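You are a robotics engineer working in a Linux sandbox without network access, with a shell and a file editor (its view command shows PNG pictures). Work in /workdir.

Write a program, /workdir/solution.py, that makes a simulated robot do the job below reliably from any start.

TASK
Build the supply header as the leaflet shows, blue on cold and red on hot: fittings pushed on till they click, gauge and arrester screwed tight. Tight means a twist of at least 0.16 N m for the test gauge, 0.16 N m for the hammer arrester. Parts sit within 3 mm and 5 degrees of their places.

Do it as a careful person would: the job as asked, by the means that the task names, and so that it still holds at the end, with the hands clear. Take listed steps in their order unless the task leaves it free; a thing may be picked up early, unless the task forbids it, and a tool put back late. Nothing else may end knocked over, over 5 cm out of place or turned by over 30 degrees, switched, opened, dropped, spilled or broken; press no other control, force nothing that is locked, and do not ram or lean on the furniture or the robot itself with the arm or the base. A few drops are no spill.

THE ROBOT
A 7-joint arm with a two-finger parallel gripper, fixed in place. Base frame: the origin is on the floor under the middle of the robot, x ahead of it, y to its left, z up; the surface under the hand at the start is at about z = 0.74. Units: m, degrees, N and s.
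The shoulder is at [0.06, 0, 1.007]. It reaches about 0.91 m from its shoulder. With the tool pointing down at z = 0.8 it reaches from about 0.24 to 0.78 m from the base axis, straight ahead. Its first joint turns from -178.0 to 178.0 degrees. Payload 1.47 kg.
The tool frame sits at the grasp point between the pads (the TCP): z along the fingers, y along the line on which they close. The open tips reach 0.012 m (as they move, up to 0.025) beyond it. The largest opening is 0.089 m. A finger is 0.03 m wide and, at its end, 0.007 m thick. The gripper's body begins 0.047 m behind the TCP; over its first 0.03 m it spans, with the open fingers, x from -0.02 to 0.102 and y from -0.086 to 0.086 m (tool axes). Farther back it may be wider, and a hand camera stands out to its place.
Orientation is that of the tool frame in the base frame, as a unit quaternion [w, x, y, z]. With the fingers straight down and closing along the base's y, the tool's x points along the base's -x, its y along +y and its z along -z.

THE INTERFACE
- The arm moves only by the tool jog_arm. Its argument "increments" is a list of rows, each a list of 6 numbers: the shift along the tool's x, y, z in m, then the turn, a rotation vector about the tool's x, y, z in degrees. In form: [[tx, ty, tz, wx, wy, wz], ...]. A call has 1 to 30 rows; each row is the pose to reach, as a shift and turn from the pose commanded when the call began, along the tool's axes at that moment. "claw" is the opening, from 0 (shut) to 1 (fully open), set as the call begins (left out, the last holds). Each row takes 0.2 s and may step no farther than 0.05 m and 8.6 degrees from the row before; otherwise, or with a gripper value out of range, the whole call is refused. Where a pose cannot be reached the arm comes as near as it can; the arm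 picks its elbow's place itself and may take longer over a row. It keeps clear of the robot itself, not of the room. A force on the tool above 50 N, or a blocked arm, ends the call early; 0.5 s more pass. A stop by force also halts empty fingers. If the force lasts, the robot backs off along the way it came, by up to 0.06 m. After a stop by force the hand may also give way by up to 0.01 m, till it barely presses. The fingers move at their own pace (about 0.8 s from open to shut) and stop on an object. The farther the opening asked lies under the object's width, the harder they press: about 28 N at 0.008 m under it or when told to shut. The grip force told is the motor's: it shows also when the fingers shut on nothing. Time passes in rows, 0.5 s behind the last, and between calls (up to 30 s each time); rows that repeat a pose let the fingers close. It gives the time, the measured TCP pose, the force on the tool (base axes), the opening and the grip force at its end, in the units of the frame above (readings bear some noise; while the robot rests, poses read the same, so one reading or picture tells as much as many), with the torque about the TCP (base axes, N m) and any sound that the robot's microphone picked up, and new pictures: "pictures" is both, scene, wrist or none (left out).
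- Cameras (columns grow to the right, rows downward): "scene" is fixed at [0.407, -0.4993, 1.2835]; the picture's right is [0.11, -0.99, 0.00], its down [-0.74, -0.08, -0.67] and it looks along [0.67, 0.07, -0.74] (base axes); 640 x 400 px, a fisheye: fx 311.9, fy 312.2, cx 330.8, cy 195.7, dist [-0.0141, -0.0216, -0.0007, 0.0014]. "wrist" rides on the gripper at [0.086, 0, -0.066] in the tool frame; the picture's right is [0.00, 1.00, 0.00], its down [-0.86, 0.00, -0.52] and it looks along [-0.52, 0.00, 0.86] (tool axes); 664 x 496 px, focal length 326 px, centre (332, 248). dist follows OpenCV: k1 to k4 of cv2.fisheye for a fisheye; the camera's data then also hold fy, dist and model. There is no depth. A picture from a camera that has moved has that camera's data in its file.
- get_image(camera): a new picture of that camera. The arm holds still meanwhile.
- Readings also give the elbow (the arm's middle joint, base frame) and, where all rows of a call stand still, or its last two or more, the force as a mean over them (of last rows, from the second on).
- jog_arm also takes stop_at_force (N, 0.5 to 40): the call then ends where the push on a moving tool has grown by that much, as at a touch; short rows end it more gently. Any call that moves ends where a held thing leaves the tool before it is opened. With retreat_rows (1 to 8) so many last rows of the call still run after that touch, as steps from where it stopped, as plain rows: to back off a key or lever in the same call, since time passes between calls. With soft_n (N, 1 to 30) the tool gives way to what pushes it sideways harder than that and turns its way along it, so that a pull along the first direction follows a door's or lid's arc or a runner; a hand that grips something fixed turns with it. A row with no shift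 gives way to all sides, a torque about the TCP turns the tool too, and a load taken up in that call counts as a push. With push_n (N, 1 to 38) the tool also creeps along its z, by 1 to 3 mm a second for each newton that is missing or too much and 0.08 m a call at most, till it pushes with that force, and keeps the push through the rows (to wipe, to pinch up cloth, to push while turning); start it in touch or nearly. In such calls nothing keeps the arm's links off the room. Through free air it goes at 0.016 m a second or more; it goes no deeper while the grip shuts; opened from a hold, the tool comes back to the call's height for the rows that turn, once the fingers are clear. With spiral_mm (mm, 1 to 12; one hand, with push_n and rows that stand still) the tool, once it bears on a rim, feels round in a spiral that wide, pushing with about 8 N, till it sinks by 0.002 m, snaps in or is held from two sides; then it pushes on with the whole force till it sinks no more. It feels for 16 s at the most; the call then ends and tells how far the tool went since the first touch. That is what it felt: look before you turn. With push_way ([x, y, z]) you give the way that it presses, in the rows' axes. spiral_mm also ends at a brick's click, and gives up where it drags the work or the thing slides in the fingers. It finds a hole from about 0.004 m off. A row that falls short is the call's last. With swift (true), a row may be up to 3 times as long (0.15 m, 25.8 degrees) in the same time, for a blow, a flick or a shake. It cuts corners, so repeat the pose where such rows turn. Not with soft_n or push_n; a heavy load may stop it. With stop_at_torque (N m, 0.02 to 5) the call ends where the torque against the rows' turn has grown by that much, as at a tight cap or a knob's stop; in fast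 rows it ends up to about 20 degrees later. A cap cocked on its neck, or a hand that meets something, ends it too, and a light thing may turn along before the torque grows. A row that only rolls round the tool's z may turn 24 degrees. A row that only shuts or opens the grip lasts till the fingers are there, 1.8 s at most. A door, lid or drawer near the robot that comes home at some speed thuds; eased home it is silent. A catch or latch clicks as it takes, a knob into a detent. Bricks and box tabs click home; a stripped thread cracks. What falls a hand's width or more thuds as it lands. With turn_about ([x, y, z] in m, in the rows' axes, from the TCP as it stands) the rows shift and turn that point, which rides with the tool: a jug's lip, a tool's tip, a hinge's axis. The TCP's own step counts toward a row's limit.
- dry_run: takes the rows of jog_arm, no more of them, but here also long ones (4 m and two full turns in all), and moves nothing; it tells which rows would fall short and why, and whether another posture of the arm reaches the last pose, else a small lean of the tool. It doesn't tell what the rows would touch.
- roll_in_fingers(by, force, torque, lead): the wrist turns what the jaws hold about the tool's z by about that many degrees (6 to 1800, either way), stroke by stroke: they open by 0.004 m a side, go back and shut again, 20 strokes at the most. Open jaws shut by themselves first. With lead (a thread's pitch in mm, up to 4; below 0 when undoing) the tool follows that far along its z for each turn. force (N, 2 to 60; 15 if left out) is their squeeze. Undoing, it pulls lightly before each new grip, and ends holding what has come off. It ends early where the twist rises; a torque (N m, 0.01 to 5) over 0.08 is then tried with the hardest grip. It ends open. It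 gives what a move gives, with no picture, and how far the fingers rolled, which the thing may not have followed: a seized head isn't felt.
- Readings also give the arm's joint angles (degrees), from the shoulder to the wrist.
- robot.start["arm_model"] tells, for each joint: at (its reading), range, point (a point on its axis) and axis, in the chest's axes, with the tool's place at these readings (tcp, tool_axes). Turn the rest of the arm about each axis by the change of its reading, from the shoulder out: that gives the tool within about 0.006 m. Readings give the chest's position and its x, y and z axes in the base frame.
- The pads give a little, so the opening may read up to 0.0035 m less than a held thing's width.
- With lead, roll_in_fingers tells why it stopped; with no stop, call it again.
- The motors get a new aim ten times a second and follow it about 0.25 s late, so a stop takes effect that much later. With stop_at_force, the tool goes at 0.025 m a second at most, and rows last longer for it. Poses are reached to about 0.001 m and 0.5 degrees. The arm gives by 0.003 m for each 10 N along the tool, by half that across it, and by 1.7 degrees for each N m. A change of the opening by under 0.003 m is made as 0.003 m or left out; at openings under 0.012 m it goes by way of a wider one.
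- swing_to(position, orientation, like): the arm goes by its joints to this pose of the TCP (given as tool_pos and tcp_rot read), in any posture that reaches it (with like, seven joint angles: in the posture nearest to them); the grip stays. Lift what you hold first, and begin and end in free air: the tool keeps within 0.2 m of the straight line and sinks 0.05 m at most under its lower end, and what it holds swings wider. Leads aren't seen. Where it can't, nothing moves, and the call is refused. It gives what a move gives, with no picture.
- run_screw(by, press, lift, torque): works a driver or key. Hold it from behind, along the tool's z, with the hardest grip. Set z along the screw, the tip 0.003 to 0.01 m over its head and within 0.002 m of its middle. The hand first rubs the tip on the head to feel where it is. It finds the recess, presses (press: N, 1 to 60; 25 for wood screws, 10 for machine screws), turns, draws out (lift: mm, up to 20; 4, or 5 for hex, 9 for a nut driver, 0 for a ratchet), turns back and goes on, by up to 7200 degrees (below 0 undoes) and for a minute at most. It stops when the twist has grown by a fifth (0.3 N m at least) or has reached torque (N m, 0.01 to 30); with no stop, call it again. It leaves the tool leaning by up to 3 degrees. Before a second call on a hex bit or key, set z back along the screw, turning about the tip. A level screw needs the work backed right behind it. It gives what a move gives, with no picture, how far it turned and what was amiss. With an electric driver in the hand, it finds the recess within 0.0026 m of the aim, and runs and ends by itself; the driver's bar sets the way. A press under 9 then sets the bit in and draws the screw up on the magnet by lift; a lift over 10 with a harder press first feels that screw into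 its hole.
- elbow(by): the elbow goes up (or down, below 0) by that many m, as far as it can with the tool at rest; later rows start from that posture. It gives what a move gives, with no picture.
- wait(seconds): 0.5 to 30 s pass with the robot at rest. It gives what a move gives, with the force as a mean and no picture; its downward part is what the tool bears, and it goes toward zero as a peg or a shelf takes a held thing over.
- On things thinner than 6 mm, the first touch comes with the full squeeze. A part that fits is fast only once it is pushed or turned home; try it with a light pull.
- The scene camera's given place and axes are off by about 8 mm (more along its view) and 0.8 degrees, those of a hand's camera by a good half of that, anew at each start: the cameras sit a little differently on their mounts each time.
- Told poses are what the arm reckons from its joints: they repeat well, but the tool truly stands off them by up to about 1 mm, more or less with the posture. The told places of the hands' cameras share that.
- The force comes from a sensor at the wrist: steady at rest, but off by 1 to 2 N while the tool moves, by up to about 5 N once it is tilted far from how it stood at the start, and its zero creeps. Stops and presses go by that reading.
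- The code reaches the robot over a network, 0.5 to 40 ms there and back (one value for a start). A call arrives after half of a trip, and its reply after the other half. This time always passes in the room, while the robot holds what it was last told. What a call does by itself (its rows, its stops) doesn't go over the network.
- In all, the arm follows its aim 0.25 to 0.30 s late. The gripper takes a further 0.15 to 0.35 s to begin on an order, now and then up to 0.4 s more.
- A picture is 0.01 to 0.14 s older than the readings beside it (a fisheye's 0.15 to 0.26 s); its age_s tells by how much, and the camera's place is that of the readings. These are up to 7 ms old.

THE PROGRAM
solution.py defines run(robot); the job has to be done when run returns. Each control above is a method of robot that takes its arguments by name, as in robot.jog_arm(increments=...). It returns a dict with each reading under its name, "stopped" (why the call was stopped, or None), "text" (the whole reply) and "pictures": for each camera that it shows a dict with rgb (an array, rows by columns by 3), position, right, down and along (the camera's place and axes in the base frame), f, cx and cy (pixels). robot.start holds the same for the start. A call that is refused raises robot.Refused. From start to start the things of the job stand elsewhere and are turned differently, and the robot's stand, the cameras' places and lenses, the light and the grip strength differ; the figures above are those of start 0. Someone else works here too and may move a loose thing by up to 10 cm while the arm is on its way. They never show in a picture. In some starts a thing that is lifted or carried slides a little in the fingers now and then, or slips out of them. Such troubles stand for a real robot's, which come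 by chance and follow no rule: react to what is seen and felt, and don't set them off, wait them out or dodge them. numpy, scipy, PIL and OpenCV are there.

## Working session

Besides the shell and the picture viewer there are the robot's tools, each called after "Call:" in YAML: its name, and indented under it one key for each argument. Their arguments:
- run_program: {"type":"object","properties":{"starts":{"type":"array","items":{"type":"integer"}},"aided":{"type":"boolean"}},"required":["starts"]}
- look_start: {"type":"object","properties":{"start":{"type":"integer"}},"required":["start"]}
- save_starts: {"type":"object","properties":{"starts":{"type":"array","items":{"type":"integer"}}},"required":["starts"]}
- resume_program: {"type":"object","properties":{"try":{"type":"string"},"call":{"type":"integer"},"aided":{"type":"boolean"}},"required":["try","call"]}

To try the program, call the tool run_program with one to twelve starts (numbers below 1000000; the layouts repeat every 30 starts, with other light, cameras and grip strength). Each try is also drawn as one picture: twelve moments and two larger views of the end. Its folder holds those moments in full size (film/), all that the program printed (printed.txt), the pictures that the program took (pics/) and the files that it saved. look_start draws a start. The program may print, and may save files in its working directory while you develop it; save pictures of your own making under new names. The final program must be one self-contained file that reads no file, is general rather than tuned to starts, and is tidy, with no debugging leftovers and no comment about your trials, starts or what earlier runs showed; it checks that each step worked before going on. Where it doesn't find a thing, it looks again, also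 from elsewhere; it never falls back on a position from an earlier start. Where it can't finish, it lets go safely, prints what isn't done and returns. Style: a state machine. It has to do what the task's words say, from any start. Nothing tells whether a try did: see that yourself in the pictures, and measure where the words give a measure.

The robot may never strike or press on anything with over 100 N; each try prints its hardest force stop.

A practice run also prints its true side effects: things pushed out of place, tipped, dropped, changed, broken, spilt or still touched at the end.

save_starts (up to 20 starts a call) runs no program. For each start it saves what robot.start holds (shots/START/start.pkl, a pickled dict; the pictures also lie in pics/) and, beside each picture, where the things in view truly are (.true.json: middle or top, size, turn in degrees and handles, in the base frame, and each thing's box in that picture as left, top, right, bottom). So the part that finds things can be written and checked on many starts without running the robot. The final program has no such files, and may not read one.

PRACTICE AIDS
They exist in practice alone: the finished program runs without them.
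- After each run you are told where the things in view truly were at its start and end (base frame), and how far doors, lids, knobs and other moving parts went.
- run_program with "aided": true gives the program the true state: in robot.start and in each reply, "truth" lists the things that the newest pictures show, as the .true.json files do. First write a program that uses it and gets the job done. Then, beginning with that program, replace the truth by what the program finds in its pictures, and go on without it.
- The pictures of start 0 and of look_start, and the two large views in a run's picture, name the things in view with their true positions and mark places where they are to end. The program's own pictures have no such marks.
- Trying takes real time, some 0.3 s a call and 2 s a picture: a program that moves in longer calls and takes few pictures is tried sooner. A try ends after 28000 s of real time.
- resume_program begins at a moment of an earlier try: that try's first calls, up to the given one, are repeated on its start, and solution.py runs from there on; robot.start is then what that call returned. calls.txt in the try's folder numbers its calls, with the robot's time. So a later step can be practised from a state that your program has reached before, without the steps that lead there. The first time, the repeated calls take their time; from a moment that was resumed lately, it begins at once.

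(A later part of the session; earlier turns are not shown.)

Call:
run_program:
  starts: [30,34,37,40,54,69,61,83,85,87,89,79]
  aided: true

```text
start 30: the program ran to its end; ended at 1669 s after 830 calls; force stops 0; side effects: none; picture: runs/022_start30/film.png
truly, at the start (base frame, m): blue shut-off valve middle [0.736, -0.012, 0.751], turned 30.0 degrees; blue pipe tail middle [0.7, 0.24, 0.785], turned -90.0 degrees; brass end cap middle [0.42, 0.005, 0.754], turned -61.0 degrees; blue shut-off valve middle [0.677, 0.35, 0.751], turned -73.0 degrees; blue pipe tail middle [0.7, 0.19, 0.785], turned -90.0 degrees; brass end cap middle [0.499, 0.188, 0.754], turned -77.0 degrees; brass end cap middle [0.538, 0.355, 0.754], turned 24.0 degrees; test gauge middle [0.722, -0.093, 0.764], turned -108.0 degrees; red shut-off valve middle [0.744, -0.211, 0.751], turned -104.0 degrees; red pipe tail middle [0.7, -0.46, 0.785], turned -90.0 degrees; brass end cap middle [0.413, -0.105, 0.754], turned -75.0 degrees; red shut-off valve middle [0.594, -0.412, 0.751], turned 21.0 degrees; red pipe tail middle [0.7, -0.41, 0.785], turned -90.0 degrees; brass end cap middle [0.648, -0.524, 0.754], turned 95.0 degrees; brass end cap middle [0.747, -0.294, 0.754], turned 60.0 degrees; hammer arrester middle [0.411, -0.504, 0.754], turned 40.0 degrees
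truly, at the end (base frame, m): blue shut-off valve middle [0.643, 0.005, 0.833], turned -90.0 degrees; blue pipe tail middle [0.65, -0.07, 0.884], turned -112.0 degrees; brass end cap middle [0.65, 0.005, 0.918], turned -60.0 degrees; blue shut-off valve middle [0.643, -0.07, 0.833], turned -89.0 degrees; blue pipe tail middle [0.65, 0.005, 0.884], turned -90.0 degrees; brass end cap middle [0.65, -0.07, 0.918], turned -102.0 degrees; brass end cap middle [0.57, -0.15, 0.918], turned -10.0 degrees; test gauge middle [0.65, -0.23, 0.826], turned -109.0 degrees; red shut-off valve middle [0.563, -0.15, 0.833], turned -90.0 degrees; red pipe tail middle [0.57, -0.15, 0.884], turned -64.0 degrees; brass end cap middle [0.57, -0.075, 0.816], turned -68.0 degrees; red shut-off valve middle [0.563, -0.225, 0.833], turned -89.0 degrees; red pipe tail middle [0.57, -0.225, 0.884], turned -92.0 degrees; brass end cap middle [0.57, -0.225, 0.918], turned 112.0 degrees; brass end cap middle [0.65, -0.145, 0.816], turned 53.0 degrees; hammer arrester middle [0.57, 0.01, 0.853], turned 162.0 degrees
the header is built

start 34: the program ran to its end; ended at 3027 s after 1504 calls; force stops 0; side effects: none; picture: runs/022_start34/film.png
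truly, at the start (base frame, m): blue shut-off valve middle [0.567, 0.385, 0.751], turned -116.0 degrees; blue pipe tail middle [0.75, 0.54, 0.785], turned -90.0 degrees; brass end cap middle [0.814, 0.304, 0.754], turned 173.0 degrees; blue shut-off valve middle [0.46, 0.467, 0.751], turned -153.0 degrees; blue pipe tail middle [0.75, 0.49, 0.785], turned -90.0 degrees; brass end cap middle [0.559, 0.219, 0.754], turned -179.0 degrees; brass end cap middle [0.611, 0.493, 0.754], turned -39.0 degrees; test gauge middle [0.676, 0.476, 0.764], turned -108.0 degrees; red shut-off valve middle [0.764, 0.011, 0.751], turned 116.0 degrees; red pipe tail middle [0.75, -0.16, 0.785], turned -90.0 degrees; brass end cap middle [0.681, -0.243, 0.754], turned 124.0 degrees; red shut-off valve middle [0.529, 0.02, 0.751], turned 101.0 degrees; red pipe tail middle [0.75, -0.11, 0.785], turned -90.0 degrees; brass end cap middle [0.611, -0.016, 0.754], turned -60.0 degrees; brass end cap middle [0.619, -0.112, 0.754], turned 101.0 degrees; hammer arrester middle [0.839, 0.235, 0.754], turned 106.0 degrees
truly, at the end (base frame, m): blue shut-off valve middle [0.693, 0.305, 0.833], turned -90.0 degrees; blue pipe tail middle [0.7, 0.23, 0.884], turned -112.0 degrees; brass end cap middle [0.62, 0.225, 0.816], turned 67.0 degrees; blue shut-off valve middle [0.693, 0.23, 0.833], turned -90.0 degrees; blue pipe tail middle [0.7, 0.305, 0.884], turned -103.0 degrees; brass end cap middle [0.7, 0.155, 0.816], turned -159.0 degrees; brass end cap middle [0.7, 0.305, 0.918], turned -51.0 degrees; test gauge middle [0.7, 0.07, 0.826], turned -131.0 degrees; red shut-off valve middle [0.613, 0.15, 0.833], turned -90.0 degrees; red pipe tail middle [0.62, 0.15, 0.884], turned -57.0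 degrees; brass end cap middle [0.62, 0.15, 0.918], turned 164.0 degrees; red shut-off valve middle [0.613, 0.075, 0.833], turned -92.0 degrees; red pipe tail middle [0.62, 0.075, 0.884], turned -85.0 degrees; brass end cap middle [0.7, 0.23, 0.918], turned -52.0 degrees; brass end cap middle [0.62, 0.075, 0.918], turned 113.0 degrees; hammer arrester middle [0.62, 0.31, 0.853], turned -177.0 degrees
the header is built

start 37: the program did not end by itself; ended at 49 s after 41 calls; force stops 0; side effects: none; picture: runs/022_start37/film.png
truly, at the start (base frame, m): blue shut-off valve middle [0.719, 0.028, 0.752], turned 175.0 degrees; blue pipe tail middle [0.7, 0.34, 0.785], turned -90.0 degrees; brass end cap middle [0.461, -0.009, 0.754], turned -129.0 degrees; blue shut-off valve middle [0.831, 0.356, 0.751], turned 143.0 degrees; blue pipe tail middle [0.7, 0.29, 0.785], turned -90.0 degrees; brass end cap middle [0.617, 0.231, 0.754], turned -44.0 degrees; brass end cap middle [0.561, 0.304, 0.754], turned 15.0 degrees; test gauge middle [0.509, 0.067, 0.764], turned 42.0 degrees; red shut-off valve middle [0.502, -0.301, 0.751], turned -21.0 degrees; red pipe tail middle [0.7, -0.36, 0.785], turned -90.0 degrees; brass end cap middle [0.744, -0.064, 0.754], turned -169.0 degrees; red shut-off valve middle [0.607, -0.399, 0.751], turned 77.0 degrees; red pipe tail middle [0.7, -0.31, 0.785], turned -90.0 degrees; brass end cap middle [0.812, -0.209, 0.754], turned 34.0 degrees; brass end cap middle [0.617, -0.249, 0.754], turned 43.0 degrees; hammer arrester middle [0.563, -0.278, 0.754], turned -2.0 degrees
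truly, at the end (base frame, m): blue shut-off valve middle [0.719, 0.028, 0.752], turned 175.0 degrees; blue pipe tail middle [0.7, 0.34, 0.785], turned -90.0 degrees; brass end cap middle [0.461, -0.009, 0.754], turned -129.0 degrees; blue shut-off valve middle [0.831, 0.356, 0.751], turned 143.0 degrees; blue pipe tail middle [0.7, 0.29, 0.785], turned -90.0 degrees; brass end cap middle [0.617, 0.231, 0.754], turned -44.0 degrees; test gauge middle [0.509, 0.067, 0.764], turned 42.0 degrees; red shut-off valve middle [0.502, -0.301, 0.751], turned -21.0 degrees; red pipe tail middle [0.7, -0.36, 0.785], turned -90.0 degrees; brass end cap middle [0.744, -0.064, 0.754], turned -169.0 degrees; red shut-off valve middle [0.607, -0.399, 0.751], turned 77.0 degrees; red pipe tail middle [0.7, -0.31, 0.785], turned -90.0 degrees; brass end cap middle [0.812, -0.209, 0.754], turned 34.0 degrees; brass end cap middle [0.617, -0.249, 0.754], turned 43.0 degrees; hammer arrester middle [0.563, -0.278, 0.754], turned -2.0 degrees; leaflet middle [0.894, 0.056, 0.873], turned -84.0 degrees

start 40: the program ran to its end; ended at 1932 s after 958 calls; force stops 0; side effects: none; picture: runs/022_start40/film.png
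truly, at the start (base frame, m): blue shut-off valve middle [0.693, 0.29, 0.751], turned 92.0 degrees; blue pipe tail middle [0.7, 0.44, 0.785], turned -90.0 degrees; brass end cap middle [0.465, 0.232, 0.754], turned 69.0 degrees; blue shut-off valve middle [0.567, 0.313, 0.751], turned -11.0 degrees; blue pipe tail middle [0.7, 0.39, 0.785], turned -90.0 degrees; brass end cap middle [0.741, 0.214, 0.754], turned -56.0 degrees; brass end cap middle [0.773, 0.343, 0.754], turned -66.0 degrees; test gauge middle [0.741, 0.142, 0.764], turned -20.0 degrees; red shut-off valve middle [0.457, 0.117, 0.751], turned -138.0 degrees; red pipe tail middle [0.7, -0.26, 0.785], turned -90.0 degrees; brass end cap middle [0.48, -0.167, 0.754], turned -151.0 degrees; red shut-off valve middle [0.521, -0.091, 0.771], turned 133.0 degrees; red pipe tail middle [0.7, -0.21, 0.785], turned -90.0 degrees; brass end cap middle [0.882, -0.209, 0.754], turned -129.0 degrees; brass end cap middle [0.56, -0.195, 0.754], turned -73.0 degrees; hammer arrester middle [0.735, -0.091, 0.754], turned 123.0 degrees
truly, at the end (base frame, m): blue shut-off valve middle [0.643, 0.205, 0.833], turned -90.0 degrees; blue pipe tail middle [0.65, 0.13, 0.884], turned -104.0 degrees; brass end cap middle [0.57, 0.125, 0.816], turned 37.0 degrees; blue shut-off valve middle [0.643, 0.13, 0.833], turned -89.0 degrees; blue pipe tail middle [0.65, 0.205, 0.884], turned -104.0 degrees; brass end cap middle [0.65, 0.055, 0.816], turned -92.0 degrees; brass end cap middle [0.65, 0.205, 0.918], turned 83.0 degrees; test gauge middle [0.65, -0.03, 0.826], turned -28.0 degrees; red shut-off valve middle [0.563, 0.05, 0.833], turned -89.0 degrees; red pipe tail middle [0.57, 0.05, 0.884], turned -73.0 degrees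; brass end cap middle [0.57, -0.025, 0.918], turned -131.0 degrees; red shut-off valve middle [0.563, -0.025, 0.833], turned -90.0 degrees; red pipe tail middle [0.57, -0.025, 0.884], turned -81.0 degrees; brass end cap middle [0.57, 0.05, 0.918], turned -113.0 degrees; brass end cap middle [0.65, 0.13, 0.918], turned -66.0 degrees; hammer arrester middle [0.57, 0.21, 0.853], turned -86.0 degrees
the header is built

start 54: the program ran to its end; ended at 2162 s after 1094 calls; force stops 0; side effects: none; picture: runs/022_start54/film.png
truly, at the start (base frame, m): blue shut-off valve middle [0.724, 0.111, 0.751], turned -170.0 degrees; blue pipe tail middle [0.7, 0.49, 0.785], turned -90.0 degrees; brass end cap middle [0.784, 0.429, 0.754], turned 97.0 degrees; blue shut-off valve middle [0.516, 0.228, 0.771], turned 112.0 degrees; blue pipe tail middle [0.7, 0.44, 0.785], turned -90.0 degrees; brass end cap middle [0.538, 0.438, 0.754], turned -124.0 degrees; brass end cap middle [0.711, 0.256, 0.754], turned 84.0 degrees; test gauge middle [0.777, 0.328, 0.764], turned 4.0 degrees; red shut-off valve middle [0.802, -0.176, 0.751], turned -49.0 degrees; red pipe tail middle [0.7, -0.21, 0.785], turned -90.0 degrees; brass end cap middle [0.499, 0.081, 0.754], turned -7.0 degrees; red shut-off valve middle [0.647, -0.33, 0.751], turned -141.0 degrees; red pipe tail middle [0.7, -0.16, 0.785], turned -90.0 degrees; brass end cap middle [0.494, -0.165, 0.754], turned -24.0 degrees; brass end cap middle [0.56, -0.151, 0.754], turned -81.0 degrees; hammer arrester middle [0.459, -0.083, 0.754], turned -56.0 degrees
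truly, at the end (base frame, m): blue shut-off valve middle [0.643, 0.18, 0.833], turned -90.0 degrees; blue pipe tail middle [0.65, 0.18, 0.884], turned -112.0 degrees; brass end cap middle [0.65, 0.18, 0.918], turned 17.0 degrees; blue shut-off valve middle [0.643, 0.255, 0.833], turned -90.0 degrees; blue pipe tail middle [0.65, 0.255, 0.884], turned -92.0 degrees; brass end cap middle [0.65, 0.255, 0.918], turned -128.0 degrees; brass end cap middle [0.57, 0.175, 0.816], turned 113.0 degrees; test gauge middle [0.65, 0.02, 0.826], turned -6.0 degrees; red shut-off valve middle [0.563, 0.025, 0.833], turned -90.0 degrees; red pipe tail middle [0.57, 0.1, 0.884], turned -70.0 degrees; brass end cap middle [0.65, 0.105, 0.816], turned 2.0 degrees; red shut-off valve middle [0.563, 0.1, 0.833], turned -90.0 degrees; red pipe tail middle [0.57, 0.025, 0.884], turned -75.0 degrees; brass end cap middle [0.57, 0.1, 0.918], turned -15.0 degrees; brass end cap middle [0.57, 0.025, 0.918], turned -67.0 degrees; hammer arrester middle [0.57, 0.26, 0.853], turned -24.0 degrees
the header is built

start 69: the program ran to its end; ended at 2040 s after 1001 calls; force stops 0; side effects: none; picture: runs/022_start69/film.png
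truly, at the start (base frame, m): blue shut-off valve middle [0.738, -0.009, 0.751], turned -135.0 degrees; blue pipe tail middle [0.7, 0.34, 0.785], turned -90.0 degrees; brass end cap middle [0.533, 0.347, 0.754], turned 49.0 degrees; blue shut-off valve middle [0.398, 0.082, 0.751], turned -103.0 degrees; blue pipe tail middle [0.7, 0.29, 0.785], turned -90.0 degrees; brass end cap middle [0.448, 0.381, 0.754], turned 66.0 degrees; brass end cap middle [0.765, 0.146, 0.754], turned 157.0 degrees; test gauge middle [0.638, 0.407, 0.764], turned 78.0 degrees; red shut-off valve middle [0.485, -0.006, 0.751], turned 97.0 degrees; red pipe tail middle [0.7, -0.36, 0.785], turned -90.0 degrees; brass end cap middle [0.655, -0.204, 0.754], turned -136.0 degrees; red shut-off valve middle [0.752, -0.156, 0.751], turned 54.0 degrees; red pipe tail middle [0.7, -0.31, 0.785], turned -90.0 degrees; brass end cap middle [0.486, -0.243, 0.754], turned 62.0 degrees; brass end cap middle [0.59, -0.276, 0.754], turned 109.0 degrees; hammer arrester middle [0.595, -0.42, 0.754], turned -9.0 degrees
truly, at the end (base frame, m): blue shut-off valve middle [0.643, 0.105, 0.833], turned -90.0 degrees; blue pipe tail middle [0.65, 0.03, 0.884], turned -119.0 degrees; brass end cap middle [0.65, 0.105, 0.918], turned 32.0 degrees; blue shut-off valve middle [0.643, 0.03, 0.833], turned -89.0 degrees; blue pipe tail middle [0.65, 0.105, 0.884], turned -105.0 degrees; brass end cap middle [0.57, -0.05, 0.918], turned 37.0 degrees; brass end cap middle [0.57, 0.025, 0.816], turned 159.0 degrees; test gauge middle [0.65, -0.13, 0.826], turned 68.0 degrees; red shut-off valve middle [0.563, -0.125, 0.833], turned -89.0 degrees; red pipe tail middle [0.57, -0.05, 0.884], turned -55.0 degrees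; brass end cap middle [0.65, -0.045, 0.816], turned -112.0 degrees; red shut-off valve middle [0.563, -0.05, 0.833], turned -89.0 degrees; red pipe tail middle [0.57, -0.125, 0.884], turned -71.0 degrees; brass end cap middle [0.57, -0.125, 0.918], turned 72.0 degrees; brass end cap middle [0.65, 0.03, 0.918], turned 124.0 degrees; hammer arrester middle [0.57, 0.11, 0.853], turned -21.0 degrees
the header is built

start 61: the program ran to its end; ended at 1810 s after 883 calls; force stops 0; side effects: none; picture: runs/022_start61/film.png
truly, at the start (base frame, m): blue shut-off valve middle [0.513, 0.326, 0.751], turned -92.0 degrees; blue pipe tail middle [0.7, 0.49, 0.785], turned -90.0 degrees; brass end cap middle [0.465, 0.123, 0.754], turned -153.0 degrees; blue shut-off valve middle [0.464, 0.259, 0.751], turned -65.0 degrees; blue pipe tail middle [0.7, 0.44, 0.785], turned -90.0 degrees; brass end cap middle [0.568, 0.435, 0.754], turned -45.0 degrees; brass end cap middle [0.583, 0.522, 0.754], turned 175.0 degrees; test gauge middle [0.647, 0.443, 0.764], turned 18.0 degrees; red shut-off valve middle [0.554, -0.059, 0.751], turned 63.0 degrees; red pipe tail middle [0.7, -0.21, 0.785], turned -90.0 degrees; brass end cap middle [0.709, -0.042, 0.754], turned -154.0 degrees; red shut-off valve middle [0.42, -0.054, 0.751], turned 166.0 degrees; red pipe tail middle [0.7, -0.16, 0.785], turned -90.0 degrees; brass end cap middle [0.597, -0.196, 0.754], turned 47.0 degrees; brass end cap middle [0.452, -0.178, 0.754], turned -147.0 degrees; hammer arrester middle [0.796, -0.099, 0.754], turned 27.0 degrees
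truly, at the end (base frame, m): blue shut-off valve middle [0.643, 0.255, 0.833], turned -89.0 degrees; blue pipe tail middle [0.65, 0.18, 0.884], turned -108.0 degrees; brass end cap middle [0.57, 0.175, 0.816], turned 143.0 degrees; blue shut-off valve middle [0.643, 0.18, 0.833], turned -89.0 degrees; blue pipe tail middle [0.65, 0.255, 0.884], turned -98.0 degrees; brass end cap middle [0.65, 0.255, 0.918], turned -60.0 degrees; brass end cap middle [0.65, 0.18, 0.918], turned 144.0 degrees; test gauge middle [0.65, 0.02, 0.826], turned -6.0 degrees; red shut-off valve middle [0.563, 0.025, 0.833], turned -89.0 degrees; red pipe tail middle [0.57, 0.1, 0.884], turned -76.0 degrees; brass end cap middle [0.65, 0.105, 0.816], turned -128.0 degrees; red shut-off valve middle [0.563, 0.1, 0.833], turned -91.0 degrees; red pipe tail middle [0.57, 0.025, 0.884], turned -76.0 degrees; brass end cap middle [0.57, 0.025, 0.918], turned 60.0 degrees; brass end cap middle [0.57, 0.1, 0.918], turned -125.0 degrees; hammer arrester middle [0.57, 0.26, 0.853], turned -171.0 degrees
the header is built

start 83: the program ran to its end; ended at 1846 s after 900 calls; force stops 0; side effects: none; picture: runs/022_start83/film.png
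truly, at the start (base frame, m): blue shut-off valve middle [0.625, 0.414, 0.751], turned 90.0 degrees; blue pipe tail middle [0.7, 0.34, 0.785], turned -90.0 degrees; brass end cap middle [0.74, 0.135, 0.754], turned 56.0 degrees; blue shut-off valve middle [0.447, 0.337, 0.751], turned -87.0 degrees; blue pipe tail middle [0.7, 0.29, 0.785], turned -90.0 degrees; brass end cap middle [0.49, 0.056, 0.754], turned -80.0 degrees; brass end cap middle [0.526, 0.345, 0.754], turned 140.0 degrees; test gauge middle [0.478, 0.138, 0.764], turned -79.0 degrees; red shut-off valve middle [0.81, -0.329, 0.751], turned -85.0 degrees; red pipe tail middle [0.7, -0.36, 0.785], turned -90.0 degrees; brass end cap middle [0.549, -0.289, 0.754], turned -86.0 degrees; red shut-off valve middle [0.56, -0.36, 0.751], turned -149.0 degrees; red pipe tail middle [0.7, -0.31, 0.785], turned -90.0 degrees; brass end cap middle [0.474, -0.237, 0.754], turned -160.0 degrees; brass end cap middle [0.505, -0.153, 0.754], turned 153.0 degrees; hammer arrester middle [0.477, -0.353, 0.754], turned 153.0 degrees
truly, at the end (base frame, m): blue shut-off valve middle [0.643, 0.105, 0.833], turned -89.0 degrees; blue pipe tail middle [0.65, 0.03, 0.884], turned -114.0 degrees; brass end cap middle [0.65, 0.105, 0.918], turned 27.0 degrees; blue shut-off valve middle [0.643, 0.03, 0.833], turned -90.0 degrees; blue pipe tail middle [0.65, 0.105, 0.884], turned -100.0 degrees; brass end cap middle [0.57, 0.025, 0.816], turned -68.0 degrees; brass end cap middle [0.57, -0.05, 0.918], turned 111.0 degrees; test gauge middle [0.65, -0.13, 0.826], turned -97.0 degrees; red shut-off valve middle [0.563, -0.05, 0.833], turned -89.0 degrees; red pipe tail middle [0.57, -0.05, 0.884], turned -70.0 degrees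; brass end cap middle [0.57, -0.125, 0.918], turned -73.0 degrees; red shut-off valve middle [0.563, -0.125, 0.833], turned -90.0 degrees; red pipe tail middle [0.57, -0.125, 0.884], turned -72.0 degrees; brass end cap middle [0.65, 0.03, 0.918], turned -131.0 degrees; brass end cap middle [0.65, -0.045, 0.816], turned 157.0 degrees; hammer arrester middle [0.57, 0.11, 0.853], turned -173.0 degrees
the header is built

start 85: the program ran to its end; ended at 1691 s after 850 calls; force stops 0; side effects: none; picture: runs/022_start85/film.png
truly, at the start (base frame, m): blue shut-off valve middle [0.787, 0.144, 0.751], turned 93.0 degrees; blue pipe tail middle [0.7, 0.34, 0.785], turned -90.0 degrees; brass end cap middle [0.605, 0.276, 0.754], turned 113.0 degrees; blue shut-off valve middle [0.38, 0.19, 0.751], turned 40.0 degrees; blue pipe tail middle [0.7, 0.29, 0.785], turned -90.0 degrees; brass end cap middle [0.626, 0.465, 0.754], turned 133.0 degrees; brass end cap middle [0.605, 0.351, 0.754], turned 160.0 degrees; test gauge middle [0.517, 0.348, 0.764], turned 159.0 degrees; red shut-off valve middle [0.789, -0.169, 0.751], turned 122.0 degrees; red pipe tail middle [0.7, -0.36, 0.785], turned -90.0 degrees; brass end cap middle [0.484, 0.073, 0.754], turned 40.0 degrees; red shut-off valve middle [0.589, -0.425, 0.751], turned -145.0 degrees; red pipe tail middle [0.7, -0.31, 0.785], turned -90.0 degrees; brass end cap middle [0.479, -0.332, 0.754], turned -47.0 degrees; brass end cap middle [0.795, -0.271, 0.754], turned 121.0 degrees; hammer arrester middle [0.582, -0.26, 0.754], turned -96.0 degrees
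truly, at the end (base frame, m): blue shut-off valve middle [0.643, 0.105, 0.833], turned -91.0 degrees; blue pipe tail middle [0.65, 0.03, 0.884], turned -109.0 degrees; brass end cap middle [0.57, 0.025, 0.816], turned 146.0 degrees; blue shut-off valve middle [0.643, 0.03, 0.833], turned -90.0 degrees; blue pipe tail middle [0.65, 0.105, 0.884], turned -100.0 degrees; brass end cap middle [0.57, -0.05, 0.918], turned 84.0 degrees; brass end cap middle [0.65, 0.105, 0.918], turned 141.0 degrees; test gauge middle [0.65, -0.13, 0.826], turned 142.0 degrees; red shut-off valve middle [0.563, -0.125, 0.833], turned -90.0 degrees; red pipe tail middle [0.57, -0.05, 0.884], turned -65.0 degrees; brass end cap middle [0.65, -0.045, 0.816], turned 68.0 degrees; red shut-off valve middle [0.563, -0.05, 0.833], turned -90.0 degrees; red pipe tail middle [0.57, -0.125, 0.884], turned -77.0 degrees; brass end cap middle [0.57, -0.125, 0.918], turned -39.0 degrees; brass end cap middle [0.65, 0.03, 0.918], turned 139.0 degrees; hammer arrester middle [0.57, 0.11, 0.853], turned -26.0 degrees
the header is built

start 87: the program ran to its end; ended at 1854 s after 945 calls; force stops 0; side effects: none; picture: runs/022_start87/film.png
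truly, at the start (base frame, m): blue shut-off valve middle [0.75, 0.136, 0.751], turned 17.0 degrees; blue pipe tail middle [0.7, 0.34, 0.785], turned -90.0 degrees; brass end cap middle [0.661, 0.182, 0.754], turned 136.0 degrees; blue shut-off valve middle [0.496, 0.293, 0.751], turned -48.0 degrees; blue pipe tail middle [0.7, 0.29, 0.785], turned -90.0 degrees; brass end cap middle [0.484, 0.197, 0.754], turned -108.0 degrees; brass end cap middle [0.438, 0.103, 0.754], turned 42.0 degrees; test gauge middle [0.559, 0.198, 0.764], turned -113.0 degrees; red shut-off valve middle [0.786, -0.346, 0.751], turned -126.0 degrees; red pipe tail middle [0.7, -0.36, 0.785], turned -90.0 degrees; brass end cap middle [0.73, 0.011, 0.754], turned 127.0 degrees; red shut-off valve middle [0.824, -0.22, 0.751], turned 56.0 degrees; red pipe tail middle [0.7, -0.31, 0.785], turned -90.0 degrees; brass end cap middle [0.759, -0.039, 0.754], turned 13.0 degrees; brass end cap middle [0.533, -0.238, 0.754], turned -136.0 degrees; hammer arrester middle [0.576, -0.43, 0.754], turned 41.0 degrees
truly, at the end (base frame, m): blue shut-off valve middle [0.643, 0.105, 0.833], turned -90.0 degrees; blue pipe tail middle [0.65, 0.03, 0.884], turned -111.0 degrees; brass end cap middle [0.65, 0.105, 0.918], turned 113.0 degrees; blue shut-off valve middle [0.643, 0.03, 0.833], turned -90.0 degrees; blue pipe tail middle [0.65, 0.105, 0.884], turned -108.0 degrees; brass end cap middle [0.57, -0.05, 0.918], turned -130.0 degrees; brass end cap middle [0.57, 0.025, 0.816], turned 2.0 degrees; test gauge middle [0.65, -0.13, 0.826], turned -79.0 degrees; red shut-off valve middle [0.563, -0.05, 0.833], turned -89.0 degrees; red pipe tail middle [0.57, -0.05, 0.884], turned -70.0 degrees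; brass end cap middle [0.65, -0.045, 0.816], turned 121.0 degrees; red shut-off valve middle [0.563, -0.125, 0.833], turned -90.0 degrees; red pipe tail middle [0.57, -0.125, 0.884], turned -73.0 degrees; brass end cap middle [0.65, 0.03, 0.918], turned 11.0 degrees; brass end cap middle [0.57, -0.125, 0.918], turned -128.0 degrees; hammer arrester middle [0.57, 0.11, 0.853], turned -154.0 degrees
the header is built

start 89: the program ran to its end; ended at 1712 s after 869 calls; force stops 0; side effects: none; picture: runs/022_start89/film.png
truly, at the start (base frame, m): blue shut-off valve middle [0.469, 0.296, 0.751], turned 40.0 degrees; blue pipe tail middle [0.7, 0.44, 0.785], turned -90.0 degrees; brass end cap middle [0.711, 0.165, 0.754], turned -167.0 degrees; blue shut-off valve middle [0.485, 0.17, 0.751], turned 148.0 degrees; blue pipe tail middle [0.7, 0.39, 0.785], turned -90.0 degrees; brass end cap middle [0.781, 0.165, 0.754], turned -148.0 degrees; brass end cap middle [0.769, 0.227, 0.754], turned 143.0 degrees; test gauge middle [0.63, 0.319, 0.764], turned 103.0 degrees; red shut-off valve middle [0.493, -0.011, 0.751], turned 14.0 degrees; red pipe tail middle [0.7, -0.26, 0.785], turned -90.0 degrees; brass end cap middle [0.62, -0.149, 0.754], turned -87.0 degrees; red shut-off valve middle [0.76, -0.097, 0.751], turned -160.0 degrees; red pipe tail middle [0.7, -0.21, 0.785], turned -90.0 degrees; brass end cap middle [0.502, -0.197, 0.754], turned -10.0 degrees; brass end cap middle [0.72, -0.009, 0.754], turned -86.0 degrees; hammer arrester middle [0.772, 0.076, 0.754], turned 149.0 degrees
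truly, at the end (base frame, m): blue shut-off valve middle [0.643, 0.13, 0.833], turned -90.0 degrees; blue pipe tail middle [0.65, 0.13, 0.884], turned -116.0 degrees; brass end cap middle [0.57, 0.05, 0.918], turned -157.0 degrees; blue shut-off valve middle [0.643, 0.205, 0.833], turned -91.0 degrees; blue pipe tail middle [0.65, 0.205, 0.884], turned -120.0 degrees; brass end cap middle [0.57, 0.125, 0.816], turned -143.0 degrees; brass end cap middle [0.65, 0.205, 0.918], turned 120.0 degrees; test gauge middle [0.65, -0.03, 0.826], turned 110.0 degrees; red shut-off valve middle [0.563, -0.025, 0.833], turned -90.0 degrees; red pipe tail middle [0.57, 0.05, 0.884], turned -72.0 degrees; brass end cap middle [0.65, 0.13, 0.918], turned -64.0 degrees; red shut-off valve middle [0.563, 0.05, 0.833], turned -89.0 degrees; red pipe tail middle [0.57, -0.025, 0.884], turned -87.0 degrees; brass end cap middle [0.57, -0.025, 0.918], turned 10.0 degrees; brass end cap middle [0.65, 0.055, 0.816], turned -85.0 degrees; hammer arrester middle [0.57, 0.21, 0.853], turned -34.0 degrees
the header is built

start 79: the program ran to its end; ended at 1717 s after 855 calls; force stops 0; side effects: none; picture: runs/022_start79/film.png
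truly, at the start (base frame, m): blue shut-off valve middle [0.5, 0.246, 0.751], turned -12.0 degrees; blue pipe tail middle [0.7, 0.54, 0.785], turned -90.0 degrees; brass end cap middle [0.486, 0.576, 0.754], turned 130.0 degrees; blue shut-off valve middle [0.765, 0.312, 0.751], turned 154.0 degrees; blue pipe tail middle [0.7, 0.49, 0.785], turned -90.0 degrees; brass end cap middle [0.525, 0.395, 0.754], turned 86.0 degrees; brass end cap middle [0.508, 0.341, 0.754], turned -170.0 degrees; test gauge middle [0.723, 0.23, 0.764], turned 79.0 degrees; red shut-off valve middle [0.552, -0.033, 0.751], turned -175.0 degrees; red pipe tail middle [0.7, -0.16, 0.785], turned -90.0 degrees; brass end cap middle [0.502, 0.13, 0.754], turned -36.0 degrees; red shut-off valve middle [0.543, -0.155, 0.751], turned 13.0 degrees; red pipe tail middle [0.7, -0.11, 0.785], turned -90.0 degrees; brass end cap middle [0.606, -0.222, 0.754], turned -156.0 degrees; brass end cap middle [0.439, 0.137, 0.754], turned 31.0 degrees; hammer arrester middle [0.868, -0.107, 0.754], turned 136.0 degrees
truly, at the end (base frame, m): blue shut-off valve middle [0.643, 0.23, 0.833], turned -90.0 degrees; blue pipe tail middle [0.65, 0.23, 0.884], turned -117.0 degrees; brass end cap middle [0.57, 0.15, 0.918], turned 96.0 degrees; blue shut-off valve middle [0.643, 0.305, 0.833], turned -89.0 degrees; blue pipe tail middle [0.65, 0.305, 0.884], turned -104.0 degrees; brass end cap middle [0.65, 0.305, 0.918], turned 51.0 degrees; brass end cap middle [0.57, 0.225, 0.816], turned -160.0 degrees; test gauge middle [0.65, 0.07, 0.826], turned 83.0 degrees; red shut-off valve middle [0.563, 0.075, 0.833], turned -90.0 degrees; red pipe tail middle [0.57, 0.15, 0.884], turned -67.0 degrees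; brass end cap middle [0.65, 0.155, 0.816], turned -29.0 degrees; red shut-off valve middle [0.563, 0.15, 0.833], turned -90.0 degrees; red pipe tail middle [0.57, 0.075, 0.884], turned -77.0 degrees; brass end cap middle [0.57, 0.075, 0.918], turned -132.0 degrees; brass end cap middle [0.65, 0.23, 0.918], turned 14.0 degrees; hammer arrester middle [0.57, 0.31, 0.853], turned -32.0 degrees
the header is built
```

```bash
cd /workdir; ls; ls runs | tail -30; wc -l src/*; cat build.sh; ls runs/022_start37; cat runs/022_start37/printed.txt | tail; tail -5 runs/022_start37/calls.txt
```

```text
__pycache__
ba.py
build.sh
cal0.npy
cal0b.npy
dev
dump.py
dump2.py
kin.py
lib0.py
lib1.py
montage.py
ortho.py
pics
prof.py
runs
shots
show.py
solution.py
src
start0
tmp
020_start41
020_start42
020_start49
020_start54
020_start56
020_start58
021_start63
021_start66
021_start69
021_start73
021_start74
021_start75
021_start76
021_start77
021_start78
021_start80
021_start81
021_start82
022_start30
022_start34
022_start37
022_start40
022_start54
022_start61
022_start69
022_start79
022_start83
022_start85
022_start87
022_start89
   83 src/10_geometry.py
  150 src/20_solid.py
  147 src/30_things.py
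  316 src/40_vision.py
  197 src/45_scene.py
  132 src/50_kinematics.py
  281 src/55_plan.py
  136 src/60_arm.py
  420 src/70_job.py
 1862 total
#!/bin/bash
# build.sh [dev [extra files]] : concatenates src into solution.py
cd /workdir
if [ "$1" = dev ]; then shift; cat src/*.py "$@" dev/hook.py > solution.py; else cat src/*.py > solution.py; fi
python -m py_compile solution.py && wc -l solution.py
calls.txt
film
film.png
log.pkl
pics
printed.txt
solution.py
states.pkl
trace.txt
37 43.8 s get_image
38 47.3 s jog_arm
39 48.0 s jog_arm
40 48.9 s jog_arm
41 48.9 s get_image
```

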